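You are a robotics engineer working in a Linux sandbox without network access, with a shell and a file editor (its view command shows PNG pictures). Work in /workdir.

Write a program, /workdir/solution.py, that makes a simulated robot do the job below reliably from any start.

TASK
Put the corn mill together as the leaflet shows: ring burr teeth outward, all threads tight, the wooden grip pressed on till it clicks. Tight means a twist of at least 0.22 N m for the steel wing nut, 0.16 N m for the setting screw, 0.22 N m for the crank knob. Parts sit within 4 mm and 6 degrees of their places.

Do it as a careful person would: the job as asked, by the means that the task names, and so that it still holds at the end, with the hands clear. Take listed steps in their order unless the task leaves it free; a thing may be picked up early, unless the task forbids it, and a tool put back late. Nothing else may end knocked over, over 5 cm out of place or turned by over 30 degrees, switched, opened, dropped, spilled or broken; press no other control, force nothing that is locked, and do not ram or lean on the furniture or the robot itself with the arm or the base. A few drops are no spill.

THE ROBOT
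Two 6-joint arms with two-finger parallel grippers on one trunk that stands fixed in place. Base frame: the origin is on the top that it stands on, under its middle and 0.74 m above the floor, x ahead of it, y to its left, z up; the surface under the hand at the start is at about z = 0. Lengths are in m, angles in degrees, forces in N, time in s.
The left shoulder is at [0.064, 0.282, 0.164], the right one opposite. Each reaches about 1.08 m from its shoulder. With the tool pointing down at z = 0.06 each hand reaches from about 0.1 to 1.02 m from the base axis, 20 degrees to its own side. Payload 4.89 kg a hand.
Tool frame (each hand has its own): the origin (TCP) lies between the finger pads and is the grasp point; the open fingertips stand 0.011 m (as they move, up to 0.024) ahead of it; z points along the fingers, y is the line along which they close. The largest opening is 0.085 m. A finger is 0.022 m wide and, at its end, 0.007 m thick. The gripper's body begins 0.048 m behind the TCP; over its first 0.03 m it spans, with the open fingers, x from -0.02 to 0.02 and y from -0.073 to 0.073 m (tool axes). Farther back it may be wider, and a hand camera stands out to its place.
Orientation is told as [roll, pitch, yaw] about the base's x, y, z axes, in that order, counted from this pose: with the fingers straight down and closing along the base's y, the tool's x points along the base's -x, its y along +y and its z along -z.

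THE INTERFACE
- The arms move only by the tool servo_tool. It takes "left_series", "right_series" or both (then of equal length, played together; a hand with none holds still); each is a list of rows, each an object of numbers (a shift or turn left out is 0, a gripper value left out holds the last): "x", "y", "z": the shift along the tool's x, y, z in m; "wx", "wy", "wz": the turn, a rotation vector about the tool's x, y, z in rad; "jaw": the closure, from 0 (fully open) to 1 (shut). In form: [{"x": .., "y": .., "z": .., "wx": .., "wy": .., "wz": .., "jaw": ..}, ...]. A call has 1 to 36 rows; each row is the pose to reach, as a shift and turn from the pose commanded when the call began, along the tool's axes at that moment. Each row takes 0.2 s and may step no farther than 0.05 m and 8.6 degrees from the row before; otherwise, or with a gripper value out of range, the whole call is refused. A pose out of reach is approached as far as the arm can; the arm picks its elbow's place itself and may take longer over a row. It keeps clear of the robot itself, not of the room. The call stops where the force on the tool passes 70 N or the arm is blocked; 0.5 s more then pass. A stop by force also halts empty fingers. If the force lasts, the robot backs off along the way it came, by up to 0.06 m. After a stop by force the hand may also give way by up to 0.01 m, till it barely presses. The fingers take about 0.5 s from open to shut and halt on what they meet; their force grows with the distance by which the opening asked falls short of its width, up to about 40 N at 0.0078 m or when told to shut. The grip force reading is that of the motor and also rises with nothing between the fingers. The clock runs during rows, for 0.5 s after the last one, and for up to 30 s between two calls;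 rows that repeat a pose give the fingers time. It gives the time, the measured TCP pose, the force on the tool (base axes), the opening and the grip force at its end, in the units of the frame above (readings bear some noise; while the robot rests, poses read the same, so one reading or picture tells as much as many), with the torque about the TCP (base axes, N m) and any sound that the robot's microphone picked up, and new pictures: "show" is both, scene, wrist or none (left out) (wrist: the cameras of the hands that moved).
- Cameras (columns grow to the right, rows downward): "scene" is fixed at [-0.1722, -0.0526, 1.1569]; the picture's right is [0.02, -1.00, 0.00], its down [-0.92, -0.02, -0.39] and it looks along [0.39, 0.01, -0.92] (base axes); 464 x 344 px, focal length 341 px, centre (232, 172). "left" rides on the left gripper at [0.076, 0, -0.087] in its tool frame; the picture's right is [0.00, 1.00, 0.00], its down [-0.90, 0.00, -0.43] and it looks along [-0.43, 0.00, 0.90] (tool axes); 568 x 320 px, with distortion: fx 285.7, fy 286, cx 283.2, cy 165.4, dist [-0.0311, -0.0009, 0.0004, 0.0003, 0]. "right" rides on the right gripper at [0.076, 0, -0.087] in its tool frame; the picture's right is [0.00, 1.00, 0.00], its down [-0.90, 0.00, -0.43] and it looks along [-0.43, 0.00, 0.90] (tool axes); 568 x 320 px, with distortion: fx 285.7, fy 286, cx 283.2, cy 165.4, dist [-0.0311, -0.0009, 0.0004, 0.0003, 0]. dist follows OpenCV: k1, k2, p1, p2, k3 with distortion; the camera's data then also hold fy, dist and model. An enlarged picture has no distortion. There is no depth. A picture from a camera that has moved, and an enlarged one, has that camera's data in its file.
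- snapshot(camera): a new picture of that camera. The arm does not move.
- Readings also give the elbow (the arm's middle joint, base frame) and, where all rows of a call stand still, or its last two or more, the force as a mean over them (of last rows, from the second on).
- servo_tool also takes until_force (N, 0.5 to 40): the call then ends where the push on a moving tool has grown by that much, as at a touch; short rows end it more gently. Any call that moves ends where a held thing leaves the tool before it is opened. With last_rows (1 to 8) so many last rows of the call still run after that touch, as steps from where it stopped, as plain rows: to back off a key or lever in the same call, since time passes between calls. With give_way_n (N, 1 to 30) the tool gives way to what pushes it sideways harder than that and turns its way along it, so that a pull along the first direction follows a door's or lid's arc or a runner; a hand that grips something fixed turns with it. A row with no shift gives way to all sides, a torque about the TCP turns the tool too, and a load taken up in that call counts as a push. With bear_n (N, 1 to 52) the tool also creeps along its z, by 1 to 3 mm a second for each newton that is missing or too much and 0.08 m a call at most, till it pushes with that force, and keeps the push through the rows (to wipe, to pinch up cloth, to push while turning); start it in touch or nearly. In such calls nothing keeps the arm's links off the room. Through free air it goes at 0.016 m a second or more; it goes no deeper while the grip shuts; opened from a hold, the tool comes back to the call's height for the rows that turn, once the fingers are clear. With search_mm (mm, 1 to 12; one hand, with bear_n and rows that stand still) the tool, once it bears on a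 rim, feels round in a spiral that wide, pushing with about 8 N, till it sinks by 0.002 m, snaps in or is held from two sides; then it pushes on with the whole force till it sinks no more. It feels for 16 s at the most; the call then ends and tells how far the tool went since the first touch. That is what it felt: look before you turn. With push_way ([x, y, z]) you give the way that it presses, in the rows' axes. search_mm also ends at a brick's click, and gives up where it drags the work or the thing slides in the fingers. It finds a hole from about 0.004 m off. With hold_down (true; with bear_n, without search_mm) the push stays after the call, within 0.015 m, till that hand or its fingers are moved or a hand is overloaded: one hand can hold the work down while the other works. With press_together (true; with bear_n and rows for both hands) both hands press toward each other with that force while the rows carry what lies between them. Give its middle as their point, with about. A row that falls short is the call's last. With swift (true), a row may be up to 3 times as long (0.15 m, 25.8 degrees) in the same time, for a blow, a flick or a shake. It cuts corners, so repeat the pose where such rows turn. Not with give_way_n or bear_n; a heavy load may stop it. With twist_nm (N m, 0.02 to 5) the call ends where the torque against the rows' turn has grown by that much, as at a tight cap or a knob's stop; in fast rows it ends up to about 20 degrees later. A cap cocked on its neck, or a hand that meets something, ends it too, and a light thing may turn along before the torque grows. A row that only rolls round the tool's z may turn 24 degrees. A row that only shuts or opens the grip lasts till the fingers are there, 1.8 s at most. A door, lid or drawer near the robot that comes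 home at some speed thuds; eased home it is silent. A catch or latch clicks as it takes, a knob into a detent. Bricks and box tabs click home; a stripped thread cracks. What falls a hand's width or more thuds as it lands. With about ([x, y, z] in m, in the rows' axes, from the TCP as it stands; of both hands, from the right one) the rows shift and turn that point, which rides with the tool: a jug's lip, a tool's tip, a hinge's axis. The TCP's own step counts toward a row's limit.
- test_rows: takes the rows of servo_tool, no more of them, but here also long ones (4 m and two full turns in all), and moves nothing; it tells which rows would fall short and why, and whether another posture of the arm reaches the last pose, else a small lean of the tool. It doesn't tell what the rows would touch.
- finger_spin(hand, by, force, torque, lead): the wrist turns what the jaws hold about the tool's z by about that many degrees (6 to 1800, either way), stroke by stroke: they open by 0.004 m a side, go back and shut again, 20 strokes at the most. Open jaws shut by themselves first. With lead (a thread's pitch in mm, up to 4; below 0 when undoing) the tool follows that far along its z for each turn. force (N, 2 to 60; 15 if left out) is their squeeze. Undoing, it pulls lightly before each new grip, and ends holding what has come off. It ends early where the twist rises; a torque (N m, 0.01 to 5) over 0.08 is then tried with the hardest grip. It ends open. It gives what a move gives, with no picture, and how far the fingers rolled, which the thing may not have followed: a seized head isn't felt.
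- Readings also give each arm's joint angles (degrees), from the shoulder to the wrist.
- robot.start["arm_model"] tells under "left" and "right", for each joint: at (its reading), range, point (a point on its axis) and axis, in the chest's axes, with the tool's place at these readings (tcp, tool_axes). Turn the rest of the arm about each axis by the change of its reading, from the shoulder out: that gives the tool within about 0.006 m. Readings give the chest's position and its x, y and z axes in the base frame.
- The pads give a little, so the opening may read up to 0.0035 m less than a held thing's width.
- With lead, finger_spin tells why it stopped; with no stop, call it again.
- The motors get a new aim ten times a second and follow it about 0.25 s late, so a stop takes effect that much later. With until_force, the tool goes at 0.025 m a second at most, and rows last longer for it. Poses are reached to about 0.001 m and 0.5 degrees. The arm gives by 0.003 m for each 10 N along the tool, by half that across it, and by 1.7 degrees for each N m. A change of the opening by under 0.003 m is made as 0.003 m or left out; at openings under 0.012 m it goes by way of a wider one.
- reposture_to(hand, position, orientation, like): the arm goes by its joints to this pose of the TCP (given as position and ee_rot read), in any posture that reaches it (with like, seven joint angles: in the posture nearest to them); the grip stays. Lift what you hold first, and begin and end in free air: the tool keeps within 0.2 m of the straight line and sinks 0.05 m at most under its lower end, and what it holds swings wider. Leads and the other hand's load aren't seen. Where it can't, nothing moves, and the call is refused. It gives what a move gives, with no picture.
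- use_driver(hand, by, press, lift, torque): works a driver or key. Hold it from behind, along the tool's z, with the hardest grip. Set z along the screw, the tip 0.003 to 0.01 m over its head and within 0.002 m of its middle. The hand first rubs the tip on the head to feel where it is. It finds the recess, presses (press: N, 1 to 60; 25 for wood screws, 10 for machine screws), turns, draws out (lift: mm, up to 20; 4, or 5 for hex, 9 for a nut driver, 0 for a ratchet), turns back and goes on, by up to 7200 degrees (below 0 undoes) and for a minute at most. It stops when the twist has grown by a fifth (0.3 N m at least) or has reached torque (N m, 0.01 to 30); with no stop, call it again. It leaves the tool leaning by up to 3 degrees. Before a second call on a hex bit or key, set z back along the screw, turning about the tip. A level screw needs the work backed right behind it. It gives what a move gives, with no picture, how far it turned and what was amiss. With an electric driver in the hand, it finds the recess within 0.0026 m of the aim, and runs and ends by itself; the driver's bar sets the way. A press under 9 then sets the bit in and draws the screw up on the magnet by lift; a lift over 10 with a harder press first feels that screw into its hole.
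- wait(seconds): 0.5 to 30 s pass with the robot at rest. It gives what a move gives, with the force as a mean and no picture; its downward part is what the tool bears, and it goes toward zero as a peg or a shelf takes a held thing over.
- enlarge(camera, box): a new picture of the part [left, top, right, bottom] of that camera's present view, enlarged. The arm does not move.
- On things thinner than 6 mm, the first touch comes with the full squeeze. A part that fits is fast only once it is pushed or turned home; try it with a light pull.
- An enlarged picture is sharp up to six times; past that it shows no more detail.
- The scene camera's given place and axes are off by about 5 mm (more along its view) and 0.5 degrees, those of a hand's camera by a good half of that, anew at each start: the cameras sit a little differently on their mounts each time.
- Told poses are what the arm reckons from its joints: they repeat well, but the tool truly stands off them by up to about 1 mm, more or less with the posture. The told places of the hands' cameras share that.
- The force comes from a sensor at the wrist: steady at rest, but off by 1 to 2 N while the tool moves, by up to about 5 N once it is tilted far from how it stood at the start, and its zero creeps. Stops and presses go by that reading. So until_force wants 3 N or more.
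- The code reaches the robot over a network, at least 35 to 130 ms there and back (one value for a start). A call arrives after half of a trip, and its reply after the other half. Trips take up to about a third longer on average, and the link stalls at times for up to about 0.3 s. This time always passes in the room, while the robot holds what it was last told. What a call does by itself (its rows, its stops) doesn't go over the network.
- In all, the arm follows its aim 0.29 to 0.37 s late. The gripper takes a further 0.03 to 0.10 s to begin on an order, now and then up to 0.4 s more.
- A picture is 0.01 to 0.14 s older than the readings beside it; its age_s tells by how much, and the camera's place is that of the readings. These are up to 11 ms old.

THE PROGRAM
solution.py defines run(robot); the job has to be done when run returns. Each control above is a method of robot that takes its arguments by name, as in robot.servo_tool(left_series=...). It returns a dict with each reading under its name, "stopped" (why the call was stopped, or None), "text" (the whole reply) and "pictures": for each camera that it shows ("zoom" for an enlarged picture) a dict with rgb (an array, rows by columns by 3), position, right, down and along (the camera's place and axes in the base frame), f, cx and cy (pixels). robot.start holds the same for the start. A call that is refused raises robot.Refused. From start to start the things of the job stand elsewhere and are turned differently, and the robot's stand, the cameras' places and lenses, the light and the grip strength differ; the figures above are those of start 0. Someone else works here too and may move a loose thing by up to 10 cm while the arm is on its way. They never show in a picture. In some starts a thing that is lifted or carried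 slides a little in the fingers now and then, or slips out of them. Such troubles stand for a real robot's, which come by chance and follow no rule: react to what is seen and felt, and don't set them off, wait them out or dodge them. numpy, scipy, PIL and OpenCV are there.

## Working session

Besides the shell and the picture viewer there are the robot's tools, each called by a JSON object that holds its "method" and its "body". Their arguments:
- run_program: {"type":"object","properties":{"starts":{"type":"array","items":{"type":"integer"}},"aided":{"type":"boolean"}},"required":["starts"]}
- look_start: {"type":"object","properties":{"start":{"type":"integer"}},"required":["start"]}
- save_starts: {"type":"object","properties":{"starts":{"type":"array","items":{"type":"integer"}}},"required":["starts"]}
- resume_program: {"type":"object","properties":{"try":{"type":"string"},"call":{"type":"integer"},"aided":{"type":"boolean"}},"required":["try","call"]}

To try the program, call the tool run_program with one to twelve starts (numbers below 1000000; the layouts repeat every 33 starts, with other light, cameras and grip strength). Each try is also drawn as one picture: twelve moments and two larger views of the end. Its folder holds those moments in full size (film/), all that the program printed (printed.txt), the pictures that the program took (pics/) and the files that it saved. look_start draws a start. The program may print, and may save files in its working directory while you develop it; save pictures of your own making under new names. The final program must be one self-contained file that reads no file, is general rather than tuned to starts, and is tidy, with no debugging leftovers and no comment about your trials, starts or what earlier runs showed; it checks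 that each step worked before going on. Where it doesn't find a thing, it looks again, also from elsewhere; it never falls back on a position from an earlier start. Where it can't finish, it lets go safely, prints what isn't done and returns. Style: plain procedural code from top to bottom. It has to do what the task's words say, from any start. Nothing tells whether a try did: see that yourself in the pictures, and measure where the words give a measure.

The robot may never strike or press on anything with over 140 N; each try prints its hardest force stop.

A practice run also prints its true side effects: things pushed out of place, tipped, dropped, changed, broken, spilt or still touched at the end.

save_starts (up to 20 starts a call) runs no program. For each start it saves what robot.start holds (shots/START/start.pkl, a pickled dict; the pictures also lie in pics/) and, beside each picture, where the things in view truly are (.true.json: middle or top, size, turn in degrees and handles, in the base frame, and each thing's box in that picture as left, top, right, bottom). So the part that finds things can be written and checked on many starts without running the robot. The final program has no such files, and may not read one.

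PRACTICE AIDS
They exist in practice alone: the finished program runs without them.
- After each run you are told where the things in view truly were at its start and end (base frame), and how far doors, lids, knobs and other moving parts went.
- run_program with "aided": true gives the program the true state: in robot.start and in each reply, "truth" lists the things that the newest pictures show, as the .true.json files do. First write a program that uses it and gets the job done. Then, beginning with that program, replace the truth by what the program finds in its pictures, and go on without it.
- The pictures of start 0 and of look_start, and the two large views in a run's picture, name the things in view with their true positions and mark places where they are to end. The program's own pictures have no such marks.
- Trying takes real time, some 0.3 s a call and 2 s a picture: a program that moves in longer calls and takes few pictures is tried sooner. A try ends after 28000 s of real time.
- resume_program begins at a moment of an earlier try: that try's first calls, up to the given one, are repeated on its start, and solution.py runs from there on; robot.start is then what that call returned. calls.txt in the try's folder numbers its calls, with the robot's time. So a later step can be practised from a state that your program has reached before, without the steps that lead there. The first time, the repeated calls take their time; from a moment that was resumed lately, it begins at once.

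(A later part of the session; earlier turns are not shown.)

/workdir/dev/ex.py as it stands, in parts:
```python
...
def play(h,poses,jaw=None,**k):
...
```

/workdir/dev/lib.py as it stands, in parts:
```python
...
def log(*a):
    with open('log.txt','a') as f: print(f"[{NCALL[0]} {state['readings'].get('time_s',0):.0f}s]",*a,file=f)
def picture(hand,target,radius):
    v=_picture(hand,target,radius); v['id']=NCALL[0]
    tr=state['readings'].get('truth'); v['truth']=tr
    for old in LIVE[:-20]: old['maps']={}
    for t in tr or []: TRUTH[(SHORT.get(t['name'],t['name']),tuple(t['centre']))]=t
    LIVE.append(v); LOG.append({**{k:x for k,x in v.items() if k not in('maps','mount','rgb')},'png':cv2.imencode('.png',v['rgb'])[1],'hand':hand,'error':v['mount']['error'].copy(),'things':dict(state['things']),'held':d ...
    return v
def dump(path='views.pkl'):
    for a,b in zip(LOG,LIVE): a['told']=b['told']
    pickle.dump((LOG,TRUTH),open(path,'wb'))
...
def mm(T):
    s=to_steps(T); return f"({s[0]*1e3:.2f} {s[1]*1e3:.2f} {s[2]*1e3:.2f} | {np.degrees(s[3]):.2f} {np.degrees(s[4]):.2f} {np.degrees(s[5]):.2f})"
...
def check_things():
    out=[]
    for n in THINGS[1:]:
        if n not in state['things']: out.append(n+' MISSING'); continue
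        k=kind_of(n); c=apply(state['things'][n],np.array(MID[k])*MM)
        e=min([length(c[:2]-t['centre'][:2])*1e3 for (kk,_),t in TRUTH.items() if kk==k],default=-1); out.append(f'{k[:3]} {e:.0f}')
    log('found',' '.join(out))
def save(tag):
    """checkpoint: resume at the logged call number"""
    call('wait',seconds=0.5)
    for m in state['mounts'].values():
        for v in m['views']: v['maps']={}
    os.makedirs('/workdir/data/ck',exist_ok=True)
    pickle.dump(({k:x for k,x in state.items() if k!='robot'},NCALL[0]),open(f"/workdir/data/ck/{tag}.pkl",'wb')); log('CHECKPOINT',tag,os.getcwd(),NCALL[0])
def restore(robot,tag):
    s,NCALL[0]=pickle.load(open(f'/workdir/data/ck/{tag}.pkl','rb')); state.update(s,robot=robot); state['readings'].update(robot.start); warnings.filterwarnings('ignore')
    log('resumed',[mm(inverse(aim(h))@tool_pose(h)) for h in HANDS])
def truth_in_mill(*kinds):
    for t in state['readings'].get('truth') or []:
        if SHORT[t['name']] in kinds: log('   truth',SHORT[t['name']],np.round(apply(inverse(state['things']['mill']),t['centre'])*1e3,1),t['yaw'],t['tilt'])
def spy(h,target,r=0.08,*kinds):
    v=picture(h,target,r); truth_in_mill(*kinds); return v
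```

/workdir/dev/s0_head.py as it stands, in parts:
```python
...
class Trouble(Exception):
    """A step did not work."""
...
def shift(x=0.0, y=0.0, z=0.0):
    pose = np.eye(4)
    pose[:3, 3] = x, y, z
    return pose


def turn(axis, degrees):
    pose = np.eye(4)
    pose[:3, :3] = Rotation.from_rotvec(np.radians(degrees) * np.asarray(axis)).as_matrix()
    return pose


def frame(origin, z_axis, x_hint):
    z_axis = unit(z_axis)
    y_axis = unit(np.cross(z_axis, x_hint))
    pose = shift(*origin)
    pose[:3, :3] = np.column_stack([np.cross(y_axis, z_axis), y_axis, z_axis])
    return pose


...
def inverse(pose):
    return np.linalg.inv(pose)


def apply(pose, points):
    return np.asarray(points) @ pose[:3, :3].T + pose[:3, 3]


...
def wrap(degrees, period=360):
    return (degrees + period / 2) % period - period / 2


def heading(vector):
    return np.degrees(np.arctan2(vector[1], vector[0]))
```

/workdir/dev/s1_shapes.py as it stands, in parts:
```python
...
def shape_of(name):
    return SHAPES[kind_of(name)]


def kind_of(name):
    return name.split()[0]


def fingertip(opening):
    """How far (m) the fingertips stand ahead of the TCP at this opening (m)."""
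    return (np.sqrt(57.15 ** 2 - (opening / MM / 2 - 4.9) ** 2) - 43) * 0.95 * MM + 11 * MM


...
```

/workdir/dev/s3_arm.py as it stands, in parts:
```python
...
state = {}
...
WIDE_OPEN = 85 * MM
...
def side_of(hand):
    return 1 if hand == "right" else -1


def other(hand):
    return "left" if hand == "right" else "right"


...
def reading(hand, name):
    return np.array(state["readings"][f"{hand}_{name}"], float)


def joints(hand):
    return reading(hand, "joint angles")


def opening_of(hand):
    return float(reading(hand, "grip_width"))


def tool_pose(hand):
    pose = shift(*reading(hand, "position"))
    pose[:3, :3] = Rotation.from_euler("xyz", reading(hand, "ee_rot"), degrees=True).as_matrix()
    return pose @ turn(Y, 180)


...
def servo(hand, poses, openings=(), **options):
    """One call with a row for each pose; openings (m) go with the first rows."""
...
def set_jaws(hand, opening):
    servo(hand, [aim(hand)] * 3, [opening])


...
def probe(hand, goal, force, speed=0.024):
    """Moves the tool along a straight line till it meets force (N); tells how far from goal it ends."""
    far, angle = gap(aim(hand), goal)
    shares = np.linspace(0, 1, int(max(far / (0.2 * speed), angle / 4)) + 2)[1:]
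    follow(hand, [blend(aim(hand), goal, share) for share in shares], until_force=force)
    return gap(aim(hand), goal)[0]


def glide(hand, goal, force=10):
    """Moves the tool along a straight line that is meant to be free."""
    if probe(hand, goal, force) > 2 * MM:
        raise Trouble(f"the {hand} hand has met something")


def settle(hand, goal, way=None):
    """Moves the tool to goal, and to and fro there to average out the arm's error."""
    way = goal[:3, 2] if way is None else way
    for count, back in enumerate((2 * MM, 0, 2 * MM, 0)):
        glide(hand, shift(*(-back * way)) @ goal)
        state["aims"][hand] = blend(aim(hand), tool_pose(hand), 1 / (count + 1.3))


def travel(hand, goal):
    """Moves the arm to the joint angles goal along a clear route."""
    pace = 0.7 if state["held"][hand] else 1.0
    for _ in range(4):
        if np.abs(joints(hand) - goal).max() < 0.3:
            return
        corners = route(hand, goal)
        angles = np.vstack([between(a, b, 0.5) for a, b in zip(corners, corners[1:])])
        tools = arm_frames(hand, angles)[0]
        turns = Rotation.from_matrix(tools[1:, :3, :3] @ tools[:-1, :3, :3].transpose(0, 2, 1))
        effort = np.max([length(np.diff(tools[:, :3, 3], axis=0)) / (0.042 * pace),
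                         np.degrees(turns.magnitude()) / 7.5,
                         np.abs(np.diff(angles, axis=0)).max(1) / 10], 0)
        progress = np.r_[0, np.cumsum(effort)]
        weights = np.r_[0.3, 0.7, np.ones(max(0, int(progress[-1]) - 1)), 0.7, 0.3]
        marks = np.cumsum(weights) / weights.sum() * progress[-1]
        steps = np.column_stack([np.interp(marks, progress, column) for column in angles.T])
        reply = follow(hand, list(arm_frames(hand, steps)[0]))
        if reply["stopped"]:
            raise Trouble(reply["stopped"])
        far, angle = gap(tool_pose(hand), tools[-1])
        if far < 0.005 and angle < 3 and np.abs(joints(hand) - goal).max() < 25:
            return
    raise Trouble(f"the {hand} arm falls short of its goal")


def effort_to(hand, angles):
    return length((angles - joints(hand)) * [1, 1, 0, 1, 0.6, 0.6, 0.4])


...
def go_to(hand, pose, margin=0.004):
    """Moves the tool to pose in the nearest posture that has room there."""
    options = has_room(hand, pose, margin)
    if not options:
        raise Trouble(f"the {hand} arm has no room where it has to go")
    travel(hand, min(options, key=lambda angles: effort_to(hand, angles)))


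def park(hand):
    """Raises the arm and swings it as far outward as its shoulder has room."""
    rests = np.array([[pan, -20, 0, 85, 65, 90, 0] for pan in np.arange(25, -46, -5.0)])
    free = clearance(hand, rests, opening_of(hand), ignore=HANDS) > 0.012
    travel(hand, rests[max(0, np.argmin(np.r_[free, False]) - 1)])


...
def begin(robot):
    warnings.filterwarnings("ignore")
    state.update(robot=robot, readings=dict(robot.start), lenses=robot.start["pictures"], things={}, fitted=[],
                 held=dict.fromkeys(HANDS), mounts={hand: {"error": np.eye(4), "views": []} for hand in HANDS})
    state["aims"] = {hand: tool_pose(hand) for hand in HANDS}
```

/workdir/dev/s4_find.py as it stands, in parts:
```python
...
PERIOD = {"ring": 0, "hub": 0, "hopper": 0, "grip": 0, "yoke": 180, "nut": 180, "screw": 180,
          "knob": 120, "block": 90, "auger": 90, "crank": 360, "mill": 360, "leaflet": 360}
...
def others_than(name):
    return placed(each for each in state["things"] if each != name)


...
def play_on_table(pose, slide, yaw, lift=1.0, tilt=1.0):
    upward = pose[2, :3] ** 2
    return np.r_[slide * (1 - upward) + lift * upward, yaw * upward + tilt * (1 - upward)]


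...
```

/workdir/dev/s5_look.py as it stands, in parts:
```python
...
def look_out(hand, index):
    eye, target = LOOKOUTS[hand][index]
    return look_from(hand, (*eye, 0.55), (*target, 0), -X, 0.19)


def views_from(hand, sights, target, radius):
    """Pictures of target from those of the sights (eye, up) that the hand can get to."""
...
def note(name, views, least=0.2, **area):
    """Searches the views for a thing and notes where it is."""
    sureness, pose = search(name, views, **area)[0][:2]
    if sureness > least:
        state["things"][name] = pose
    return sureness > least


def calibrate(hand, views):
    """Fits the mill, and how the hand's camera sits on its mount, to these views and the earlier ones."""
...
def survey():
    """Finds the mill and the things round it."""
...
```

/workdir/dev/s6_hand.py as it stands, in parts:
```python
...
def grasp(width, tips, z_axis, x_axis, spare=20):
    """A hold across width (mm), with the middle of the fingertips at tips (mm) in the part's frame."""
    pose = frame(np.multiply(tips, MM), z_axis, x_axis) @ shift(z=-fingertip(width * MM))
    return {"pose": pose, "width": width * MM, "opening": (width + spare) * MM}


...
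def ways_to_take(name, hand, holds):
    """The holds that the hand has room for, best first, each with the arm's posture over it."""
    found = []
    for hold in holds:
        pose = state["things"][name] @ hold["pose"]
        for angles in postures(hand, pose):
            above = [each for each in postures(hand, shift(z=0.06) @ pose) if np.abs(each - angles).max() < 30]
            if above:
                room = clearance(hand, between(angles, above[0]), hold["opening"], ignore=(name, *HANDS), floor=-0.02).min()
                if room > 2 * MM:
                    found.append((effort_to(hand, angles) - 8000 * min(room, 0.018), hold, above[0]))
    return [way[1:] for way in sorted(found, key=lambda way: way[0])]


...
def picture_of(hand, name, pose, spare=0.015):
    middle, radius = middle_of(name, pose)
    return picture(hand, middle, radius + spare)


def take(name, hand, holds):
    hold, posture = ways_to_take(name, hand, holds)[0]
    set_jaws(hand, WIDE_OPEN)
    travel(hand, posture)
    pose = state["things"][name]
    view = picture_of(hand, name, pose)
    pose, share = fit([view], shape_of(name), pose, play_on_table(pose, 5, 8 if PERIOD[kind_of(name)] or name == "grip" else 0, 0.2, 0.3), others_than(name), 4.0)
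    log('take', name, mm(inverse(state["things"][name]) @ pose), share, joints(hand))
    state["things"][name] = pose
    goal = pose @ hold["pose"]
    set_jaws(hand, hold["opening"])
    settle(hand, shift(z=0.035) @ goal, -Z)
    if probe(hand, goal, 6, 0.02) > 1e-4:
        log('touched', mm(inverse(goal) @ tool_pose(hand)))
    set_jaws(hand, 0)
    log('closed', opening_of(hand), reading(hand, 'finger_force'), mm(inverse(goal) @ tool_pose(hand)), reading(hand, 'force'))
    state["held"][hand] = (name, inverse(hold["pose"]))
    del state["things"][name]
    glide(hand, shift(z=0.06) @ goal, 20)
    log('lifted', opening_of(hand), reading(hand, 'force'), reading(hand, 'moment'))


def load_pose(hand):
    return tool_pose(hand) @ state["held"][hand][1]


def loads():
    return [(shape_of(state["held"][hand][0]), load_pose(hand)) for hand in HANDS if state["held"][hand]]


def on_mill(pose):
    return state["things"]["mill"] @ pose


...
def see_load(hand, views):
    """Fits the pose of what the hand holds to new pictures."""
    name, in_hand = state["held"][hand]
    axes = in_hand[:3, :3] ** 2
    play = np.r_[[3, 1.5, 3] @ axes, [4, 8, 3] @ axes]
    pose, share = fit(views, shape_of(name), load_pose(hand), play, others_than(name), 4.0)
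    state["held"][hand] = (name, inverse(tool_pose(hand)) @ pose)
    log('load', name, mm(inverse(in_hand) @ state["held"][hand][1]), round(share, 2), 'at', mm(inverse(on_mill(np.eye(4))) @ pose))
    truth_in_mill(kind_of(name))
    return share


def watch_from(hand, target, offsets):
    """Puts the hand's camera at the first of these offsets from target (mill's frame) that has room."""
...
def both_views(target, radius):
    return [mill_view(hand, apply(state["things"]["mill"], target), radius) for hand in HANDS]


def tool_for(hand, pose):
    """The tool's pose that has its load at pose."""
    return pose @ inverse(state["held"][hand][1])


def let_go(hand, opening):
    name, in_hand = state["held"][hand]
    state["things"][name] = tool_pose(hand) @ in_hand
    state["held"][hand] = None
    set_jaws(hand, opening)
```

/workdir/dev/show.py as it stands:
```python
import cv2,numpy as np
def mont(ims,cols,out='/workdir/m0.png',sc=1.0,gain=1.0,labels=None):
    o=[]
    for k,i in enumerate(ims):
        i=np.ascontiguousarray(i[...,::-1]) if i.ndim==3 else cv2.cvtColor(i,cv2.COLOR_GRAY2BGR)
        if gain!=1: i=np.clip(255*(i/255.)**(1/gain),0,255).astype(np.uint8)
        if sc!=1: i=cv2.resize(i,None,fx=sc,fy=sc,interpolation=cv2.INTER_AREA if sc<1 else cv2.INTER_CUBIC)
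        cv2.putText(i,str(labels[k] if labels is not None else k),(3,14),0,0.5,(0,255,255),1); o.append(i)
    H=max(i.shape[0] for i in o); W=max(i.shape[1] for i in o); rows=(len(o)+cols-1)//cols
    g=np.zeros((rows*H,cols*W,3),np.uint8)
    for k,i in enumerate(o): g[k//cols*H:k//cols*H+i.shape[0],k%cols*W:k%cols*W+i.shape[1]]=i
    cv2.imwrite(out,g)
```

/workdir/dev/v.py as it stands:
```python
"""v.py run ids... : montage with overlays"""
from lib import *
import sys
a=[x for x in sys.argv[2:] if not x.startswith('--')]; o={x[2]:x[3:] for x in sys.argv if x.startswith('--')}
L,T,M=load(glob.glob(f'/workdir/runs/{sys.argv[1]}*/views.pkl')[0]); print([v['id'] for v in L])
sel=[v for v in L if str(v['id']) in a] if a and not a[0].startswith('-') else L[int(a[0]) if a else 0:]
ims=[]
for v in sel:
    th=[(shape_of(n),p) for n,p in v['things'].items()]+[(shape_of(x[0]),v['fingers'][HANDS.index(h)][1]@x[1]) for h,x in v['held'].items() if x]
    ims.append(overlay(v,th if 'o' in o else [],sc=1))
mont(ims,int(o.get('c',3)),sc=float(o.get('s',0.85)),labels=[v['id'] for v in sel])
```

View /workdir/m0.png

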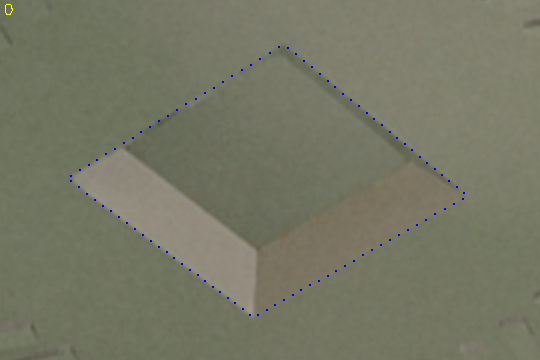

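```bash
cd /workdir/dev; cat > s7_steps.py <<'E'
# ---------------------------------------------------------------- the steps

SOCKET = [box(-9, 9, -9, 9, 0, 0, hollow=True)]
FACING = {"right": turn(X, 180), "left": np.eye(4)}


def in_mill(pose):
    return inverse(state["things"]["mill"]) @ pose


def face_mill(hand):
    place = on_mill(shift(z=0.16 if hand == "right" else -0.22) @ FACING[hand])
    target = on_mill(shift(z=0.02 if hand == "right" else -0.1))[:3, 3]
    views = []
    for roll in (-90, 90, 0):
        go_to(hand, place @ turn(Z, roll))
        views.append(picture(hand, target, 0.1))
    calibrate(hand, views)


def height_over(hand, seat):
    return (inverse(seat) @ load_pose(hand))[2, 3]


def push_to(hand, seat, height, force, speed=0.008):
    probe(hand, tool_for(hand, seat @ shift(z=height)), force, speed)
    log('push', mm(inverse(seat) @ load_pose(hand)), np.round(reading(hand, 'force') @ seat[:3, :3], 1), np.round(reading(hand, 'moment') @ seat[:3, :3], 2))
    return height_over(hand, seat)


def leave(hand, opening, back):
    name = state["held"][hand][0]
    let_go(hand, opening)
    glide(hand, aim(hand) @ shift(z=-back))
    state["fitted"].append(name)


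def see_part(name, views, play, reach=3.0):
    pose, share = fit(views, shape_of(name), state["things"][name], play, others_than(name) + loads(), reach)
    state["things"][name] = pose
    log('see', name, mm(in_mill(pose)), round(share, 2)); truth_in_mill(kind_of(name))
    return share


def fit_ring():
    take("ring", "right", HOLDS["ring"])
    seat = on_mill(shift(x=-0.5 * MM) @ turn(Z, -heading(inverse(state["held"]["right"][1])[:3, 3])))
    go_to("right", tool_for("right", seat @ shift(z=0.09)))
    watch_from("left", (0, 0, 0.03), [(0.25, 0, -0.06)])
    settle("right", tool_for("right", seat @ shift(z=0.025)))
    see_load("right", both_views((0, 0, 0.02), 0.07))
    glide("right", tool_for("right", seat @ shift(z=0.014)))
    if push_to("right", seat, 2 * MM, 4, 0.005) > 8 * MM:
        raise Trouble("ring")
    leave("right", 0.034, 0.015)
    home = frame(seat[:3, 3], -seat[:3, 2], aim("right")[:3, 0]) @ shift(z=-fingertip(0.065))
    glide("right", home @ shift(z=-0.03))
    set_jaws("right", 0.065)
    probe("right", home @ shift(z=-0.005), 6, 0.008)
    glide("right", home @ shift(z=-0.09))
    state["things"]["ring"] = on_mill(shift(x=-1.5 * MM))


def fit_auger():
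    park("left")
    take("auger", "right", HOLDS["auger"])
    seat = on_mill(turn(Z, 8.8))
    go_to("right", tool_for("right", seat @ shift(z=0.095)))
    watch_from("left", (0, 0, 0.06), [(0.12, 0.2, -0.08), (0.12, -0.2, -0.08)])
    see_load("right", both_views((0, 0, 0.09), 0.08))
    glide("right", tool_for("right", seat @ shift(z=0.02)))
    see_load("right", both_views((0, 0, 0.06), 0.08))
    if push_to("right", seat, -0.028, 6, 0.015) > -0.025:
        raise Trouble("auger")
    probe("right", shift(z=-0.003) @ aim("right"), 4)
    let_go("right", 0.055)
    glide("right", shift(z=0.09) @ aim("right"))
    go_to("right", on_mill(shift(z=0.15) @ FACING["right"]))
    if see_part("auger", both_views((0, 0, 0.06), 0.07), [3, 2, 3, 3, 5, 15], 5.0) < 0.4:
        raise Trouble("auger")
    hold, pose = grasp(13.6, (0, 0, 102), -Z, X, 18), state["things"].pop("auger")
    goal = frame(apply(pose, (0, 0, 0.102)), -seat[:3, 2], pose[:3, 0]) @ shift(z=-fingertip(0.0136))
    set_jaws("right", hold["opening"])
    glide("right", goal @ shift(z=-0.026))
    probe("right", goal, 4, 0.012)
    set_jaws("right", 0); log(opening_of('right'), reading('right', 'force'))
    state["held"]["right"] = ("auger", inverse(hold["pose"]))
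    seat = on_mill(np.eye(4))
    glide("right", tool_for("right", seat @ shift(z=in_mill(pose)[2, 3])), 15)
    push_to("right", seat, -0.105, 10, 0.012)
    leave("right", 0.03, 0.08)
    watch_from("left", (0, 0, -0.13), [(0.2, 0, -0.08)]); spy('left', on_mill(shift(z=-0.13))[:3, 3], 0.04)
    watch_from("left", (0, 0, 0.06), [(0.2, 0, -0.12)])
    set_jaws("right", WIDE_OPEN)
    see_part("auger", both_views((0, 0, 0.02), 0.06), [1, 1, 2, 1, 1, 10])


def fit_hub():
    park("left")
    take("hub", "right", HOLDS["hub"])
    seat = on_mill(turn(Z, -heading(inverse(state["held"]["right"][1])[:3, 0])))
    go_to("right", tool_for("right", seat @ shift(z=0.1)))
    watch_from("left", (0, 0, 0.06), [(0.2, 0, -0.12)])
    see_load("right", both_views((0, 0, 0.08), 0.07))
    pose = load_pose("right")
    view = picture("left", pose[:3, 3], 0.03)
    square, share = max((fit([view], SOCKET, pose @ turn(Z, angle), [1, 1, 0.1, 0, 0, 10], reach=2.0)
                         for angle in range(0, 90, 15)), key=lambda match: match[1])
    roll = wrap(heading(in_mill(square)[:3, 0]), 90)
    pose = pose @ turn(Z, roll - heading(in_mill(pose)[:3, 0])); log('socket', roll, share)
    state["held"]["right"] = ("hub", inverse(tool_pose("right")) @ pose)
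    end = state["things"]["auger"] @ shift(z=0.121)
    seat = frame(end[:3, 3], seat[:3, 2], end[:3, 0])
    glide("right", tool_for("right", seat @ shift(z=0.07)))
    settle("right", tool_for("right", seat @ shift(z=0.008)))
    see_load("right", both_views((0, 0, 0.04), 0.07))
    if push_to("right", seat, -0.03, 8) > -0.012:
        spy('left', end[:3, 3], 0.05, 'hub', 'auger'); raise Trouble("hub")
    leave("right", 0.045, 0.07)
    see_part("hub", both_views((0, 0, 0.02), 0.07), [2, 2, 2, 3, 3, 0])


def fit_yoke():
    park("left")
    take("yoke", "right", HOLDS["yoke"])
    seat = on_mill(shift(z=50.4 * MM))
    seat = min((seat, seat @ turn(Z, 180)), key=lambda each: tool_for("right", each)[0, 0])
    go_to("right", tool_for("right", seat @ shift(z=0.06)))
    watch_from("left", (0, 0, 0.08), [(0.2, 0, -0.12)])
    settle("right", tool_for("right", seat @ shift(z=0.034)))
    see_load("right", both_views((0, 0, 0.07), 0.06))
    settle("right", tool_for("right", seat @ shift(z=0.029)))
    see_load("right", both_views((0, 0, 0.07), 0.06))
    if push_to("right", seat, -0.003, 6) > 0.002:
        spy('left', seat[:3, 3], 0.05, 'yoke')
        servo("right", [aim("right")] * 3, bear_n=8, search_mm=3); log(mm(inverse(seat) @ load_pose('right')))
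        if height_over("right", seat) > 0.002:
            raise Trouble("yoke")
    leave("right", 0.042, 0.05)
    see_part("yoke", both_views((0, 0, 0.05), 0.06), [1, 1, 2, 2, 3, 1])


def screw_on(hand, seat, mouth, torque, opening):
    name, in_hand = state["held"][hand]
    roll = heading(in_mill(tool_for(hand, seat))[:3, 0])
    seat = seat @ turn(Z, 90 - roll * side_of(hand))
    go_to(hand, tool_for(hand, seat @ shift(z=mouth + 0.03)))
    target = in_mill(seat @ shift(z=mouth))[:3, 3]
    watch_from(other(hand), target, [(0.2, 0, -0.1 * side_of(hand))])
    settle(hand, tool_for(hand, seat @ shift(z=mouth + 0.006))); log(joints(hand))
    see_load(hand, both_views(target, 0.05))
    settle(hand, tool_for(hand, seat @ shift(z=mouth + 0.003)))
    push_to(hand, seat, mouth - 0.008, 4, 0.004)
    spy(other(hand), on_mill(shift(*target))[:3, 3], 0.03, kind_of(name))
    def rep(tag): log(tag, mm(inverse(seat) @ load_pose(hand)), np.round(reading(hand, 'force') @ seat[:3, :3], 1), np.round(reading(hand, 'moment') @ seat[:3, :3], 2), opening_of(hand))
    for stroke in range(4):
        start = aim(hand)
        reply = servo(hand, [start @ turn(Z, angle) for angle in np.arange(15, 181, 15.0).clip(max=179.9)], bear_n=4, twist_nm=torque); rep('turned')
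        spy(other(hand), on_mill(shift(*target))[:3, 3], 0.03, kind_of(name))
        here = aim(hand)
        short = probe(hand, here @ shift(z=-0.005), 8, 0.004); rep('pulled')
        if short < MM: raise Trouble('no thread')
        servo(hand, [here]); set_jaws(hand, opening)
        servo(hand, [here @ turn(Z, -angle) for angle in np.arange(20, 181, 20.0).clip(max=179.9)]); set_jaws(hand, 0); rep('again')
    raise Trouble('end')


def fit_nut(index):
    park("left")
    take(f"nut {index + 1}", "right", HOLDS["nut"])
    screw_on("right", on_mill(STUDS[index] @ shift(z=57.9 * MM)), 18.1 * MM, 0.3, 0.046)


E
cd ..; cat > solution.py <<'E'
import sys; sys.path.insert(0,'/workdir/dev')
from lib import *
def run(robot):
    restore(robot,'a0')
    state['things']['leaflet']=shift(0.689,-0.144)@turn(Z,4)
    try:
        fit_ring(); fit_auger(); fit_hub(); fit_yoke(); save('a5'); fit_nut(0)
    except Trouble as e: log('TROUBLE',e)
    finally: dump()
E
```

```text
(no output)
```

{"method": "resume_program", "body": {"try": "013_start0", "call": 42, "aided": true}}

```text
start 0: the program ran to its end; ended at 208 s after 50 calls; force stops 0; side effects: corn auger is still touched; picture: runs/016_start0/film.png
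truly, at the start (base frame, m): ring burr middle [0.256, -0.049, 0.005], turned 62.0 degrees; mill auger middle [0.503, -0.059, 0.02], turned -3.0 degrees; hub burr middle [0.09, -0.17, 0.015], turned 20.0 degrees; mill yoke middle [0.395, -0.14, 0.01], turned 33.0 degrees; corn mill crank middle [0.211, 0.255, 0.03], turned 57.0 degrees; corn hopper middle [0.529, 0.355, 0.045], turned 99.0 degrees; setting screw middle [0.376, -0.384, 0.009], turned -38.0 degrees; crank knob middle [0.445, 0.133, 0.01], turned -18.0 degrees; leaflet middle [0.689, -0.144, 0.133], turned -86.0 degrees
truly, at the end (base frame, m): ring burr middle [0.347, 0.079, 0.134], turned -179.0 degrees; mill auger middle [0.347, 0.063, 0.135], turned -180.0 degrees; hub burr middle [0.09, -0.17, 0.015], turned 20.0 degrees; mill yoke middle [0.395, -0.14, 0.01], turned 33.0 degrees; corn mill crank middle [0.211, 0.255, 0.03], turned 57.0 degrees; corn hopper middle [0.529, 0.355, 0.045], turned 99.0 degrees; steel wing nut middle [0.232, 0.05, 0.009], turned 72.0 degrees; steel wing nut middle [0.178, 0.132, 0.009], turned 166.0 degrees; setting screw middle [0.376, -0.384, 0.009], turned -38.0 degrees; crank knob middle [0.445, 0.133, 0.01], turned -18.0 degrees; crank grip middle [0.305, 0.485, 0.015], turned 172.0 degrees; screw block middle [0.373, -0.296, 0.018], turned -89.0 degrees; leaflet middle [0.689, -0.144, 0.133], turned -86.0 degrees
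```

```bash
cd /workdir; grep -v anchor runs/016*/log.txt; cd dev; python v.py 016 -12 --o --s0.7
```

```text
[42 97s] resumed ['(-0.06 0.36 0.42 | -0.00 -0.10 -0.00)', '(-0.32 0.17 0.30 | -0.08 0.12 0.19)']
[45 104s] take ring (-0.06 0.42 -0.10 | 0.18 -0.18 -0.00) 0.9355110814820341 [ 38.6  -2.    0.  133.  130.7  90.3   8.6]
[52 115s] closed 0.0209 39.7 (0.10 0.28 0.60 | -0.10 -0.03 -0.00) [ 0.1 -0.1  0.9]
[53 119s] lifted 0.0209 [ 0.4 -0.2 -2.9] [-0.05  0.02 -0.01]
[62 137s] load ring (-0.45 -0.47 0.67 | 0.04 0.20 0.00) 0.85 at (-0.37 -0.81 25.64 | -0.26 0.06 59.70)
[62 137s]    truth ring [-0.  -0.9 29.5] -179.0 90
[64 142s] push (0.14 -0.38 6.18 | -0.05 0.14 0.20) [-1.1  2.5  3.2] [ 0.09 -0.03  0.05]
[75 174s] take auger (-0.01 0.78 0.58 | 0.14 -0.23 -0.05) 0.5853882686595789 [ 23.6  17.9   0.  109.3 126.7  90.5 -63.4]
[82 185s] closed 0.04 39.9 (0.48 0.43 -0.49 | -0.04 -0.28 -0.35) [ 0.5 -0.4  0.7]
[83 189s] lifted 0.04 [-0.2  0.1 -5.5] [-0.05 -0.02 -0.01]
[85 196s]   call 85 servo_tool {} ["left hand out of reach, approached as far as the arm can: row 17 (row 17: the arm can't take that pose from this posture; short by 0.02 m and 3.0 degrees)"]
[88 200s] load auger (-0.97 -0.85 -0.76 | 0.09 -0.50 -11.55) 0.62 at (-0.50 -0.55 95.79 | 0.33 -0.50 -2.66)
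[88 200s]    truth auger [ -0.1   0.6 123.4] -1.0 90
[91 204s] load auger (-0.00 0.26 -0.07 | -0.22 0.40 -3.55) 0.6 at (0.90 0.92 21.23 | 0.07 0.29 5.20)
[91 204s]    truth auger [ 1.   1.4 49.4] 179.0 90
[92 208s] push (0.37 0.43 -5.69 | -0.01 0.20 -1.51) [-6.2  0.5  0.5] [ 0.02 -0.05 -0.07]
[92 208s] TROUBLE auger
[45, 61, 62, 75, 87, 88, 90, 91]
```

View /workdir/m0.png

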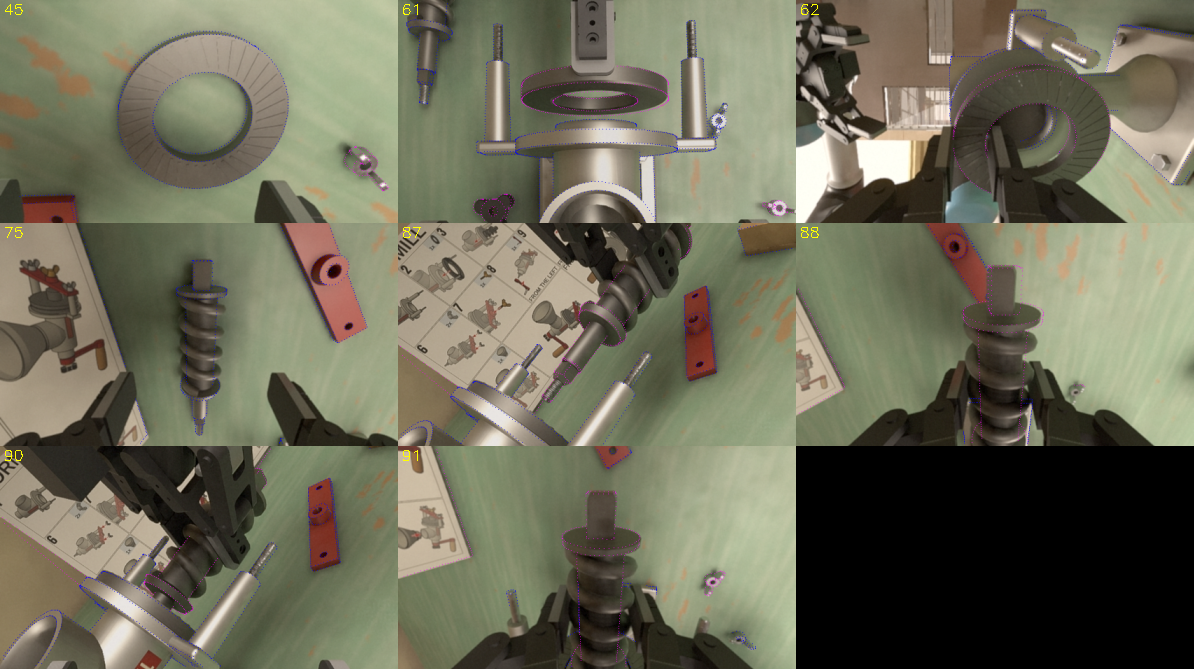

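```bash
cd /workdir/dev; sed -i 's/turn(Z, 8.8)/turn(Z, -8.8)/' s4_find.py s7_steps.py; sed -i 's/\[-8.8\]/[8.8]/' s6_hand.py; python - <<'E'
s=open('s7_steps.py').read()
s=s.replace('''def leave(''','''def insert(hand, seat, home, force=8, spacing=0.7 * MM, speed=0.008):
    """Pushes the load down the seat's z till it stops below home; where it sticks, tries a little aside."""
    rings = [(0, 0)] + [(ring, angle) for ring in (1, 2, 3) for angle in range(0, 360, 60)]
    deepest, aside, tried = np.inf, np.eye(4), 0
    while tried < len(rings):
        height = push_to(hand, seat @ aside, home - 5 * MM, force, speed)
        if height < home:
            return
        if height < deepest - 1.5 * MM:
            deepest, seat, tried = height, seat @ aside, 0
        ring, angle = rings[tried]
        aside, tried = shift(*apply(turn(Z, angle + 30 * ring), ring * spacing * X)), tried + 1
        probe(hand, tool_for(hand, seat @ aside @ shift(z=height + 2 * MM)), 2 * force)
    raise Trouble(f"the {state['held'][hand][0]} does not go on")


def leave(''')
s=s.replace('''    if push_to("right", seat, 2 * MM, 4, 0.005) > 8 * MM:
        raise Trouble("ring")
''','''    insert("right", seat, 7.5 * MM, 4, MM, 0.005)
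''')
s=s.replace('''    if push_to("right", seat, -0.028, 6, 0.015) > -0.025:
        raise Trouble("auger")
''','''    insert("right", seat, -24 * MM, 10, MM, 0.012)
''')
s=s.replace('''    push_to("right", seat, -0.105, 10, 0.012)
''','''    insert("right", seat, -0.08, 12, MM, 0.012); push_to("right", seat, -0.105, 14, 0.012)
''')
s=s.replace('''    if push_to("right", seat, -0.03, 8) > -0.012:
        spy('left', end[:3, 3], 0.05, 'hub', 'auger'); raise Trouble("hub")
''','''    insert("right", seat, -0.012); push_to("right", seat, -0.03, 10)
''')
a=s.index('    if push_to("right", seat, -0.003, 6)'); b=s.index('    leave("right", 0.042')
s=s[:a]+'    insert("right", seat, 2 * MM)\n'+s[b:]
open('s7_steps.py','w').write(s)
s=open('s6_hand.py').read()
s=s.replace('''[4, 8, 3] @ axes]
''','''[4, 8, 3] @ axes]
    play[5] *= PERIOD[kind_of(name)] > 90
''')
open('s6_hand.py','w').write(s)
E
```

```text
(no output)
```

{"method": "resume_program", "body": {"try": "013_start0", "call": 42, "aided": true}}

```text
start 0: the program ran to its end; ended at 296 s after 85 calls; force stops 0; side effects: none; picture: runs/017_start0/film.png
truly, at the start (base frame, m): ring burr middle [0.256, -0.049, 0.005], turned 62.0 degrees; mill auger middle [0.503, -0.059, 0.02], turned -3.0 degrees; hub burr middle [0.09, -0.17, 0.015], turned 20.0 degrees; mill yoke middle [0.395, -0.14, 0.01], turned 33.0 degrees; corn mill crank middle [0.211, 0.255, 0.03], turned 57.0 degrees; corn hopper middle [0.529, 0.355, 0.045], turned 99.0 degrees; setting screw middle [0.376, -0.384, 0.009], turned -38.0 degrees; crank knob middle [0.445, 0.133, 0.01], turned -18.0 degrees; leaflet middle [0.689, -0.144, 0.133], turned -86.0 degrees
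truly, at the end (base frame, m): ring burr middle [0.347, 0.079, 0.134], turned -179.0 degrees; mill auger middle [0.346, 0.146, 0.134], turned -179.0 degrees; hub burr middle [0.148, -0.139, 0.015], turned 7.0 degrees; mill yoke middle [0.395, -0.14, 0.01], turned 33.0 degrees; corn mill crank middle [0.211, 0.255, 0.03], turned 57.0 degrees; corn hopper middle [0.529, 0.355, 0.045], turned 99.0 degrees; steel wing nut middle [0.232, 0.05, 0.009], turned 72.0 degrees; steel wing nut middle [0.178, 0.132, 0.009], turned 166.0 degrees; setting screw middle [0.376, -0.384, 0.009], turned -38.0 degrees; crank grip middle [0.305, 0.485, 0.015], turned 172.0 degrees; screw block middle [0.373, -0.296, 0.018], turned -89.0 degrees
```

```bash
cd /workdir; grep -v anchor runs/017*/log.txt | tail -n +8; cd dev; python v.py 017 -12 --o --s0.7
```

```text
[74 170s] take auger (-0.20 0.36 0.72 | 0.02 -0.09 -0.03) 0.6087589465798735 [ 27.5  32.9   0.   83.6 -48.5 -99.2 119.2]
[81 181s] closed 0.04 39.4 (-0.37 -0.58 -0.24 | 0.03 -0.09 0.04) [ 0.6 -2.8 -0.2]
[82 185s] lifted 0.04 [ 1.1 -0.7 -7.5] [0.06 0.09 0.04]
[88 210s] load auger (-0.42 -1.38 0.16 | 0.12 -0.59 -0.00) 0.58 at (-0.60 -1.17 94.91 | 0.18 -0.60 -8.81)
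[88 210s]    truth auger [ -1.1  -0.4 122.5] 0.0 90
[91 214s] load auger (0.30 0.88 -0.21 | -0.10 0.31 0.00) 0.55 at (-0.58 0.57 19.29 | 0.06 0.41 -8.81)
[91 214s]    truth auger [-1.   1.4 46.4] 2.0 90
[92 220s] push (-0.36 0.22 -26.80 | -0.08 -0.21 -0.01) [-5.  -1.7  8.8] [-0.05 -0.25 -0.03]
[99 234s] see auger (1.02 1.21 -26.25 | 2.14 -2.87 -29.29) 0.63
[99 234s]    truth auger [-0.   0.7  1.4] -4.0 87
[103 243s] 0.0132 [-3.7 -3.5  0.3]
[105 252s] push (0.13 0.37 -84.46 | 0.20 -0.08 -0.13) [-0.6  0.5  4. ] [0.02 0.01 0.04]
[106 254s] push (0.05 0.76 -90.07 | 0.10 -0.04 -0.11) [0.9 0.4 4.4] [0.   0.13 0.05]
[114 269s] see auger (0.08 0.25 -89.45 | -0.02 -0.37 0.13) 0.77
[114 269s]    truth auger [ -1.    0.7 -61.6] -179.0 90
[118 280s] take hub (0.08 0.28 0.01 | 0.01 0.02 -0.00) 0.959267247826189 [ 50.9   1.9   0.  128.5 -49.6 -90.   -9.2]
[125 290s] closed 0.0297 39.5 (-0.16 -0.36 -0.10 | -0.01 0.06 0.50) [1.6 0.2 0.7]
[126 294s] lifted 0.0297 [ 0.2 -0.5 -5.3] [ 0.07  0.05 -0.01]
[127 296s]   call 127 servo_tool {} ['heard: thud', 'stopped in row 7 (right hand): the held thing left the tool; the commanded pose is now the measured one']
[127 296s] TROUBLE stopped in row 7 (right hand): the held thing left the tool; the commanded pose is now the measured one
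[45, 61, 62, 74, 87, 88, 90, 91, 98, 99, 110, 113, 114, 118]
```

View /workdir/m0.png

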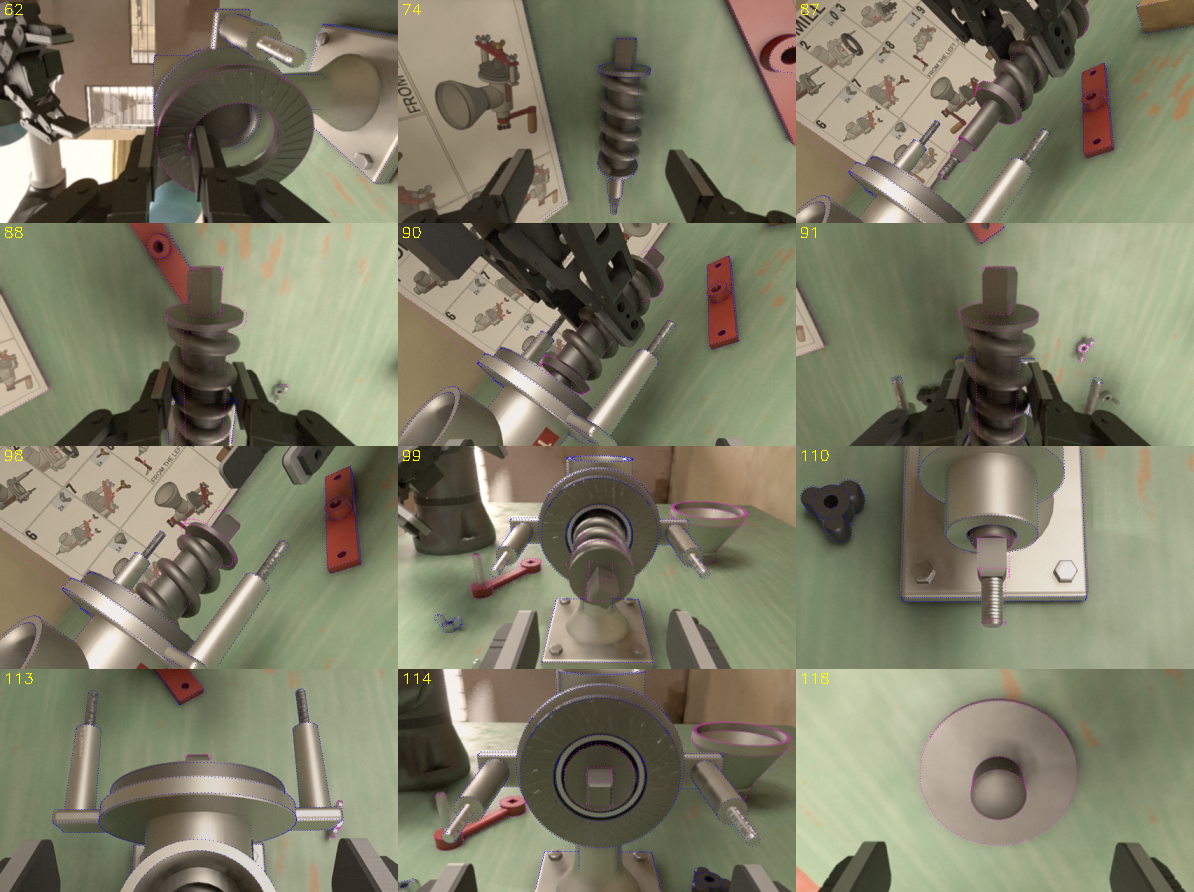

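```bash
cd /workdir/dev; python - <<'E'
s=open('s6_hand.py').read()
a=s.index('def take('); b=s.index('def load_pose(')
s=s[:a]+'''def look_for(name):
    """Looks over the table till it finds a thing, first where it was last."""
    last = state["last seen"].get(name, np.array([0.3, 0, 0])) * [1, 1, 0]
    hands = HANDS if last[1] > 0 else HANDS[::-1]
    views = []
    for hand in hands:
        park(other(hand))
        set_jaws(hand, WIDE_OPEN)
        over = np.clip(last - 0.04 * X, (0.2, -0.3, 0.42), (0.45, 0.3, 0.42))
        views += views_from(hand, [(over, -X)], last, 0.16)
        for index in range(3):
            if views and note(name, views, 0.3):
                return
            views.append(look_out(hand, index))
    if not note(name, views):
        raise Trouble(f"the {name} is nowhere to be seen")


def forget(name, pose):
    state["last seen"][name] = pose[:3, 3]
    state["things"].pop(name, None)


def look_closely(name, hand):
    """Fits a thing on the table to a picture from close by; tells whether it is there."""
    pose, kind = state["things"][name], kind_of(name)
    view = picture_of(hand, name, pose)
    starts = [pose] + [pose @ shift(z=71.1 * MM) @ turn(X, 180)] * (kind == "grip")
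    play = play_on_table(pose, 5, 8 if PERIOD[kind] or kind == "grip" else 0, 0.2, 0.3)
    pose, share = max((fit([view], shape_of(name), start, play, others_than(name), 4.0) for start in starts),
                      key=lambda match: match[1])
    log('close', name, mm(inverse(state["things"][name]) @ pose), round(share, 2), joints(hand))
    state["things"][name] = pose
    if share < 0.45:
        forget(name, pose)
    return name in state["things"]


def take(name, hand, holds):
    """Picks a thing up from the table by the best of these holds."""
    for _ in range(6):
        if state["held"][hand]:
            return
        if name not in state["things"]:
            look_for(name)
        park(other(hand))
        before = state["things"][name]
        hold, posture = ways_to_take(name, hand, holds)[0]
        set_jaws(hand, WIDE_OPEN)
        travel(hand, posture)
        if not look_closely(name, hand) or gap(before, state["things"][name])[0] > 8 * MM:
            continue
        goal = state["things"][name] @ hold["pose"]
        set_jaws(hand, hold["opening"])
        settle(hand, shift(z=0.035) @ goal, -Z)
        if probe(hand, goal, 6, 0.02) < 2 * MM:
            set_jaws(hand, 0)
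            log('closed', opening_of(hand), mm(inverse(goal) @ tool_pose(hand)), reading(hand, 'force'))
        if abs(opening_of(hand) - hold["width"]) < 3 * MM:
            state["held"][hand] = (name, inverse(hold["pose"]))
            forget(name, goal)
        else:
            set_jaws(hand, hold["opening"])
        glide(hand, shift(z=0.05) @ goal, 20)
    raise Trouble(f"the {name} can't be picked up")


'''+s[b:]
s=s.replace("effort_to(hand, angles) - 8000","effort_to(hand, angles) + 250 * (angles[5] < 0) - 8000")
open('s6_hand.py','w').write(s)
s=open('s3_arm.py').read()
s=s.replace('''    state["aims"] = {''','''    state["last seen"] = {}
    state["aims"] = {''').replace("if np.abs(joints(hand) - goal).max() < 0.3:","if np.abs(joints(hand) - goal).max() < 0.6:")
open('s3_arm.py','w').write(s)
s=open('s7_steps.py').read()
s=s.replace('''insert("right", seat, -0.08, 12, MM, 0.012); push_to("right", seat, -0.105, 14, 0.012)''','''insert("right", seat, -88 * MM, 12, MM, 0.012)''')
s=s.replace('''    watch_from("left", (0, 0, -0.13), [(0.2, 0, -0.08)]); spy('left', on_mill(shift(z=-0.13))[:3, 3], 0.04)\n''','')
s+='''def persist(step, *arguments):
    for attempt in range(3):
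        try:
            return step(*arguments)
        except Trouble as trouble:
            log('TROUBLE', trouble)
            if 'left the tool' not in str(trouble): raise
            for hand in HANDS:
                if state["held"][hand]:
                    forget(state["held"][hand][0], load_pose(hand)); state["held"][hand] = None
'''
open('s7_steps.py','w').write(s)
E
cd ..; cat > solution.py <<'E'
import sys; sys.path.insert(0,'/workdir/dev')
from lib import *
def run(robot):
    begin(robot)
    try:
        survey(); check_things()
        for (k,c),t in TRUTH.items():
            if k=='leaflet': state['things']['leaflet']=shift(*c[:2])@turn(Z,t['yaw']+90)
        park('left'); face_mill('right')
        for f in (fit_ring,fit_auger,fit_hub,fit_yoke): persist(f)
        persist(fit_nut,0)
    except Trouble as e: log('TROUBLE',e)
    finally: dump()
E
```

```text
(no output)
```

{"method": "run_program", "body": {"starts": [1,5], "aided": true}}

```text
start 1: the program crashed; ended at 269 s after 111 calls; force stops 0; side effects: none; picture: runs/018_start1/film.png
truly, at the start (base frame, m): ring burr middle [0.367, -0.13, 0.005], turned 148.0 degrees; mill auger middle [0.504, -0.244, 0.02], turned 19.0 degrees; hub burr middle [0.222, -0.421, 0.015], turned -121.0 degrees; mill yoke middle [0.149, 0.024, 0.01], turned 20.0 degrees; corn mill crank middle [0.117, 0.204, 0.03], turned -123.0 degrees; corn hopper middle [0.53, 0.305, 0.045], turned 65.0 degrees; steel wing nut middle [0.553, 0.108, 0.009], turned 37.0 degrees; setting screw middle [0.252, -0.167, 0.009], turned -152.0 degrees; crank knob middle [0.375, 0.261, 0.01], turned -70.0 degrees; crank grip middle [0.353, 0.183, 0.015], turned -2.0 degrees; leaflet middle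 [0.681, -0.186, 0.133], turned -87.0 degrees; screw block middle [0.399, -0.408, 0.018], turned -88.0 degrees
truly, at the end (base frame, m): ring burr middle [0.365, -0.033, 0.134], turned 2.0 degrees; mill auger middle [0.362, 0.033, 0.134], turned 2.0 degrees; hub burr middle [0.222, -0.421, 0.015], turned -121.0 degrees; mill yoke middle [0.149, 0.024, 0.01], turned 20.0 degrees; corn mill crank middle [0.117, 0.204, 0.03], turned -123.0 degrees; corn hopper middle [0.53, 0.305, 0.045], turned 65.0 degrees; steel wing nut middle [0.553, 0.108, 0.009], turned 37.0 degrees; setting screw middle [0.252, -0.167, 0.009], turned -152.0 degrees; crank knob middle [0.375, 0.261, 0.01], turned -70.0 degrees; crank grip middle [0.353, 0.183, 0.015], turned -2.0 degrees; leaflet middle [0.681, -0.186, 0.133], turned -87.0 degrees
Traceback (most recent call last):
  File "solution.py", line 10, in run
    for f in (fit_ring,fit_auger,fit_hub,fit_yoke): persist(f)
                                                    ~~~~~~~^^^
  File "/workdir/dev/s7_steps.py", line 185, in persist
    return step(*arguments)
  File "/workdir/dev/s7_steps.py", line 113, in fit_hub
    take("hub", "right", HOLDS["hub"])
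    ~~~~^^^^^^^^^^^^^^^^^^^^^^^^^^^^^^
  File "/workdir/dev/s6_hand.py", line 100, in take
    hold, posture = ways_to_take(name, hand, holds)[0]
                    ~~~~~~~~~~~~~~~~~~~~~~~~~~~~~~~^^^
IndexError: list index out of range

start 5: the program crashed; ended at 263 s after 110 calls; force stops 0; side effects: none; picture: runs/018_start5/film.png
truly, at the start (base frame, m): ring burr middle [0.196, -0.111, 0.005], turned 151.0 degrees; mill auger middle [0.431, -0.22, 0.02], turned 7.0 degrees; hub burr middle [0.171, -0.299, 0.015], turned -45.0 degrees; mill yoke middle [0.338, -0.426, 0.01], turned -81.0 degrees; corn mill crank middle [0.48, 0.119, 0.03], turned 115.0 degrees; corn hopper middle [0.351, 0.276, 0.045], turned -99.0 degrees; steel wing nut middle [0.52, -0.026, 0.009], turned 179.0 degrees; setting screw middle [0.352, -0.153, 0.009], turned -89.0 degrees; crank knob middle [0.233, 0.234, 0.01], turned -47.0 degrees; crank grip middle [0.397, 0.462, 0.015], turned 87.0 degrees; leaflet middle [0.665, -0.254, 0.133], turned -89.0 degrees; screw block middle [0.346, -0.349, 0.018], turned -91.0 degrees
truly, at the end (base frame, m): ring burr middle [0.334, 0.026, 0.134], turned -1.0 degrees; mill auger middle [0.335, 0.093, 0.134], turned 179.0 degrees; hub burr middle [0.171, -0.299, 0.015], turned -45.0 degrees; mill yoke middle [0.338, -0.426, 0.01], turned -81.0 degrees; corn mill crank middle [0.48, 0.119, 0.03], turned 115.0 degrees; corn hopper middle [0.351, 0.276, 0.045], turned -99.0 degrees; steel wing nut middle [0.52, -0.026, 0.009], turned 179.0 degrees; steel wing nut middle [0.322, -0.03, 0.009], turned -134.0 degrees; setting screw middle [0.352, -0.153, 0.009], turned -89.0 degrees; crank knob middle [0.233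, 0.234, 0.01], turned -47.0 degrees; crank grip middle [0.397, 0.462, 0.015], turned 87.0 degrees; screw block middle [0.346, -0.349, 0.018], turned -91.0 degrees; leaflet middle [0.665, -0.254, 0.133], turned -89.0 degrees
Traceback (most recent call last):
  File "solution.py", line 10, in run
    for f in (fit_ring,fit_auger,fit_hub,fit_yoke): persist(f)
                                                    ~~~~~~~^^^
  File "/workdir/dev/s7_steps.py", line 185, in persist
    return step(*arguments)
  File "/workdir/dev/s7_steps.py", line 113, in fit_hub
    take("hub", "right", HOLDS["hub"])
    ~~~~^^^^^^^^^^^^^^^^^^^^^^^^^^^^^^
  File "/workdir/dev/s6_hand.py", line 100, in take
    hold, posture = ways_to_take(name, hand, holds)[0]
                    ~~~~~~~~~~~~~~~~~~~~~~~~~~~~~~~^^^
IndexError: list index out of range
```

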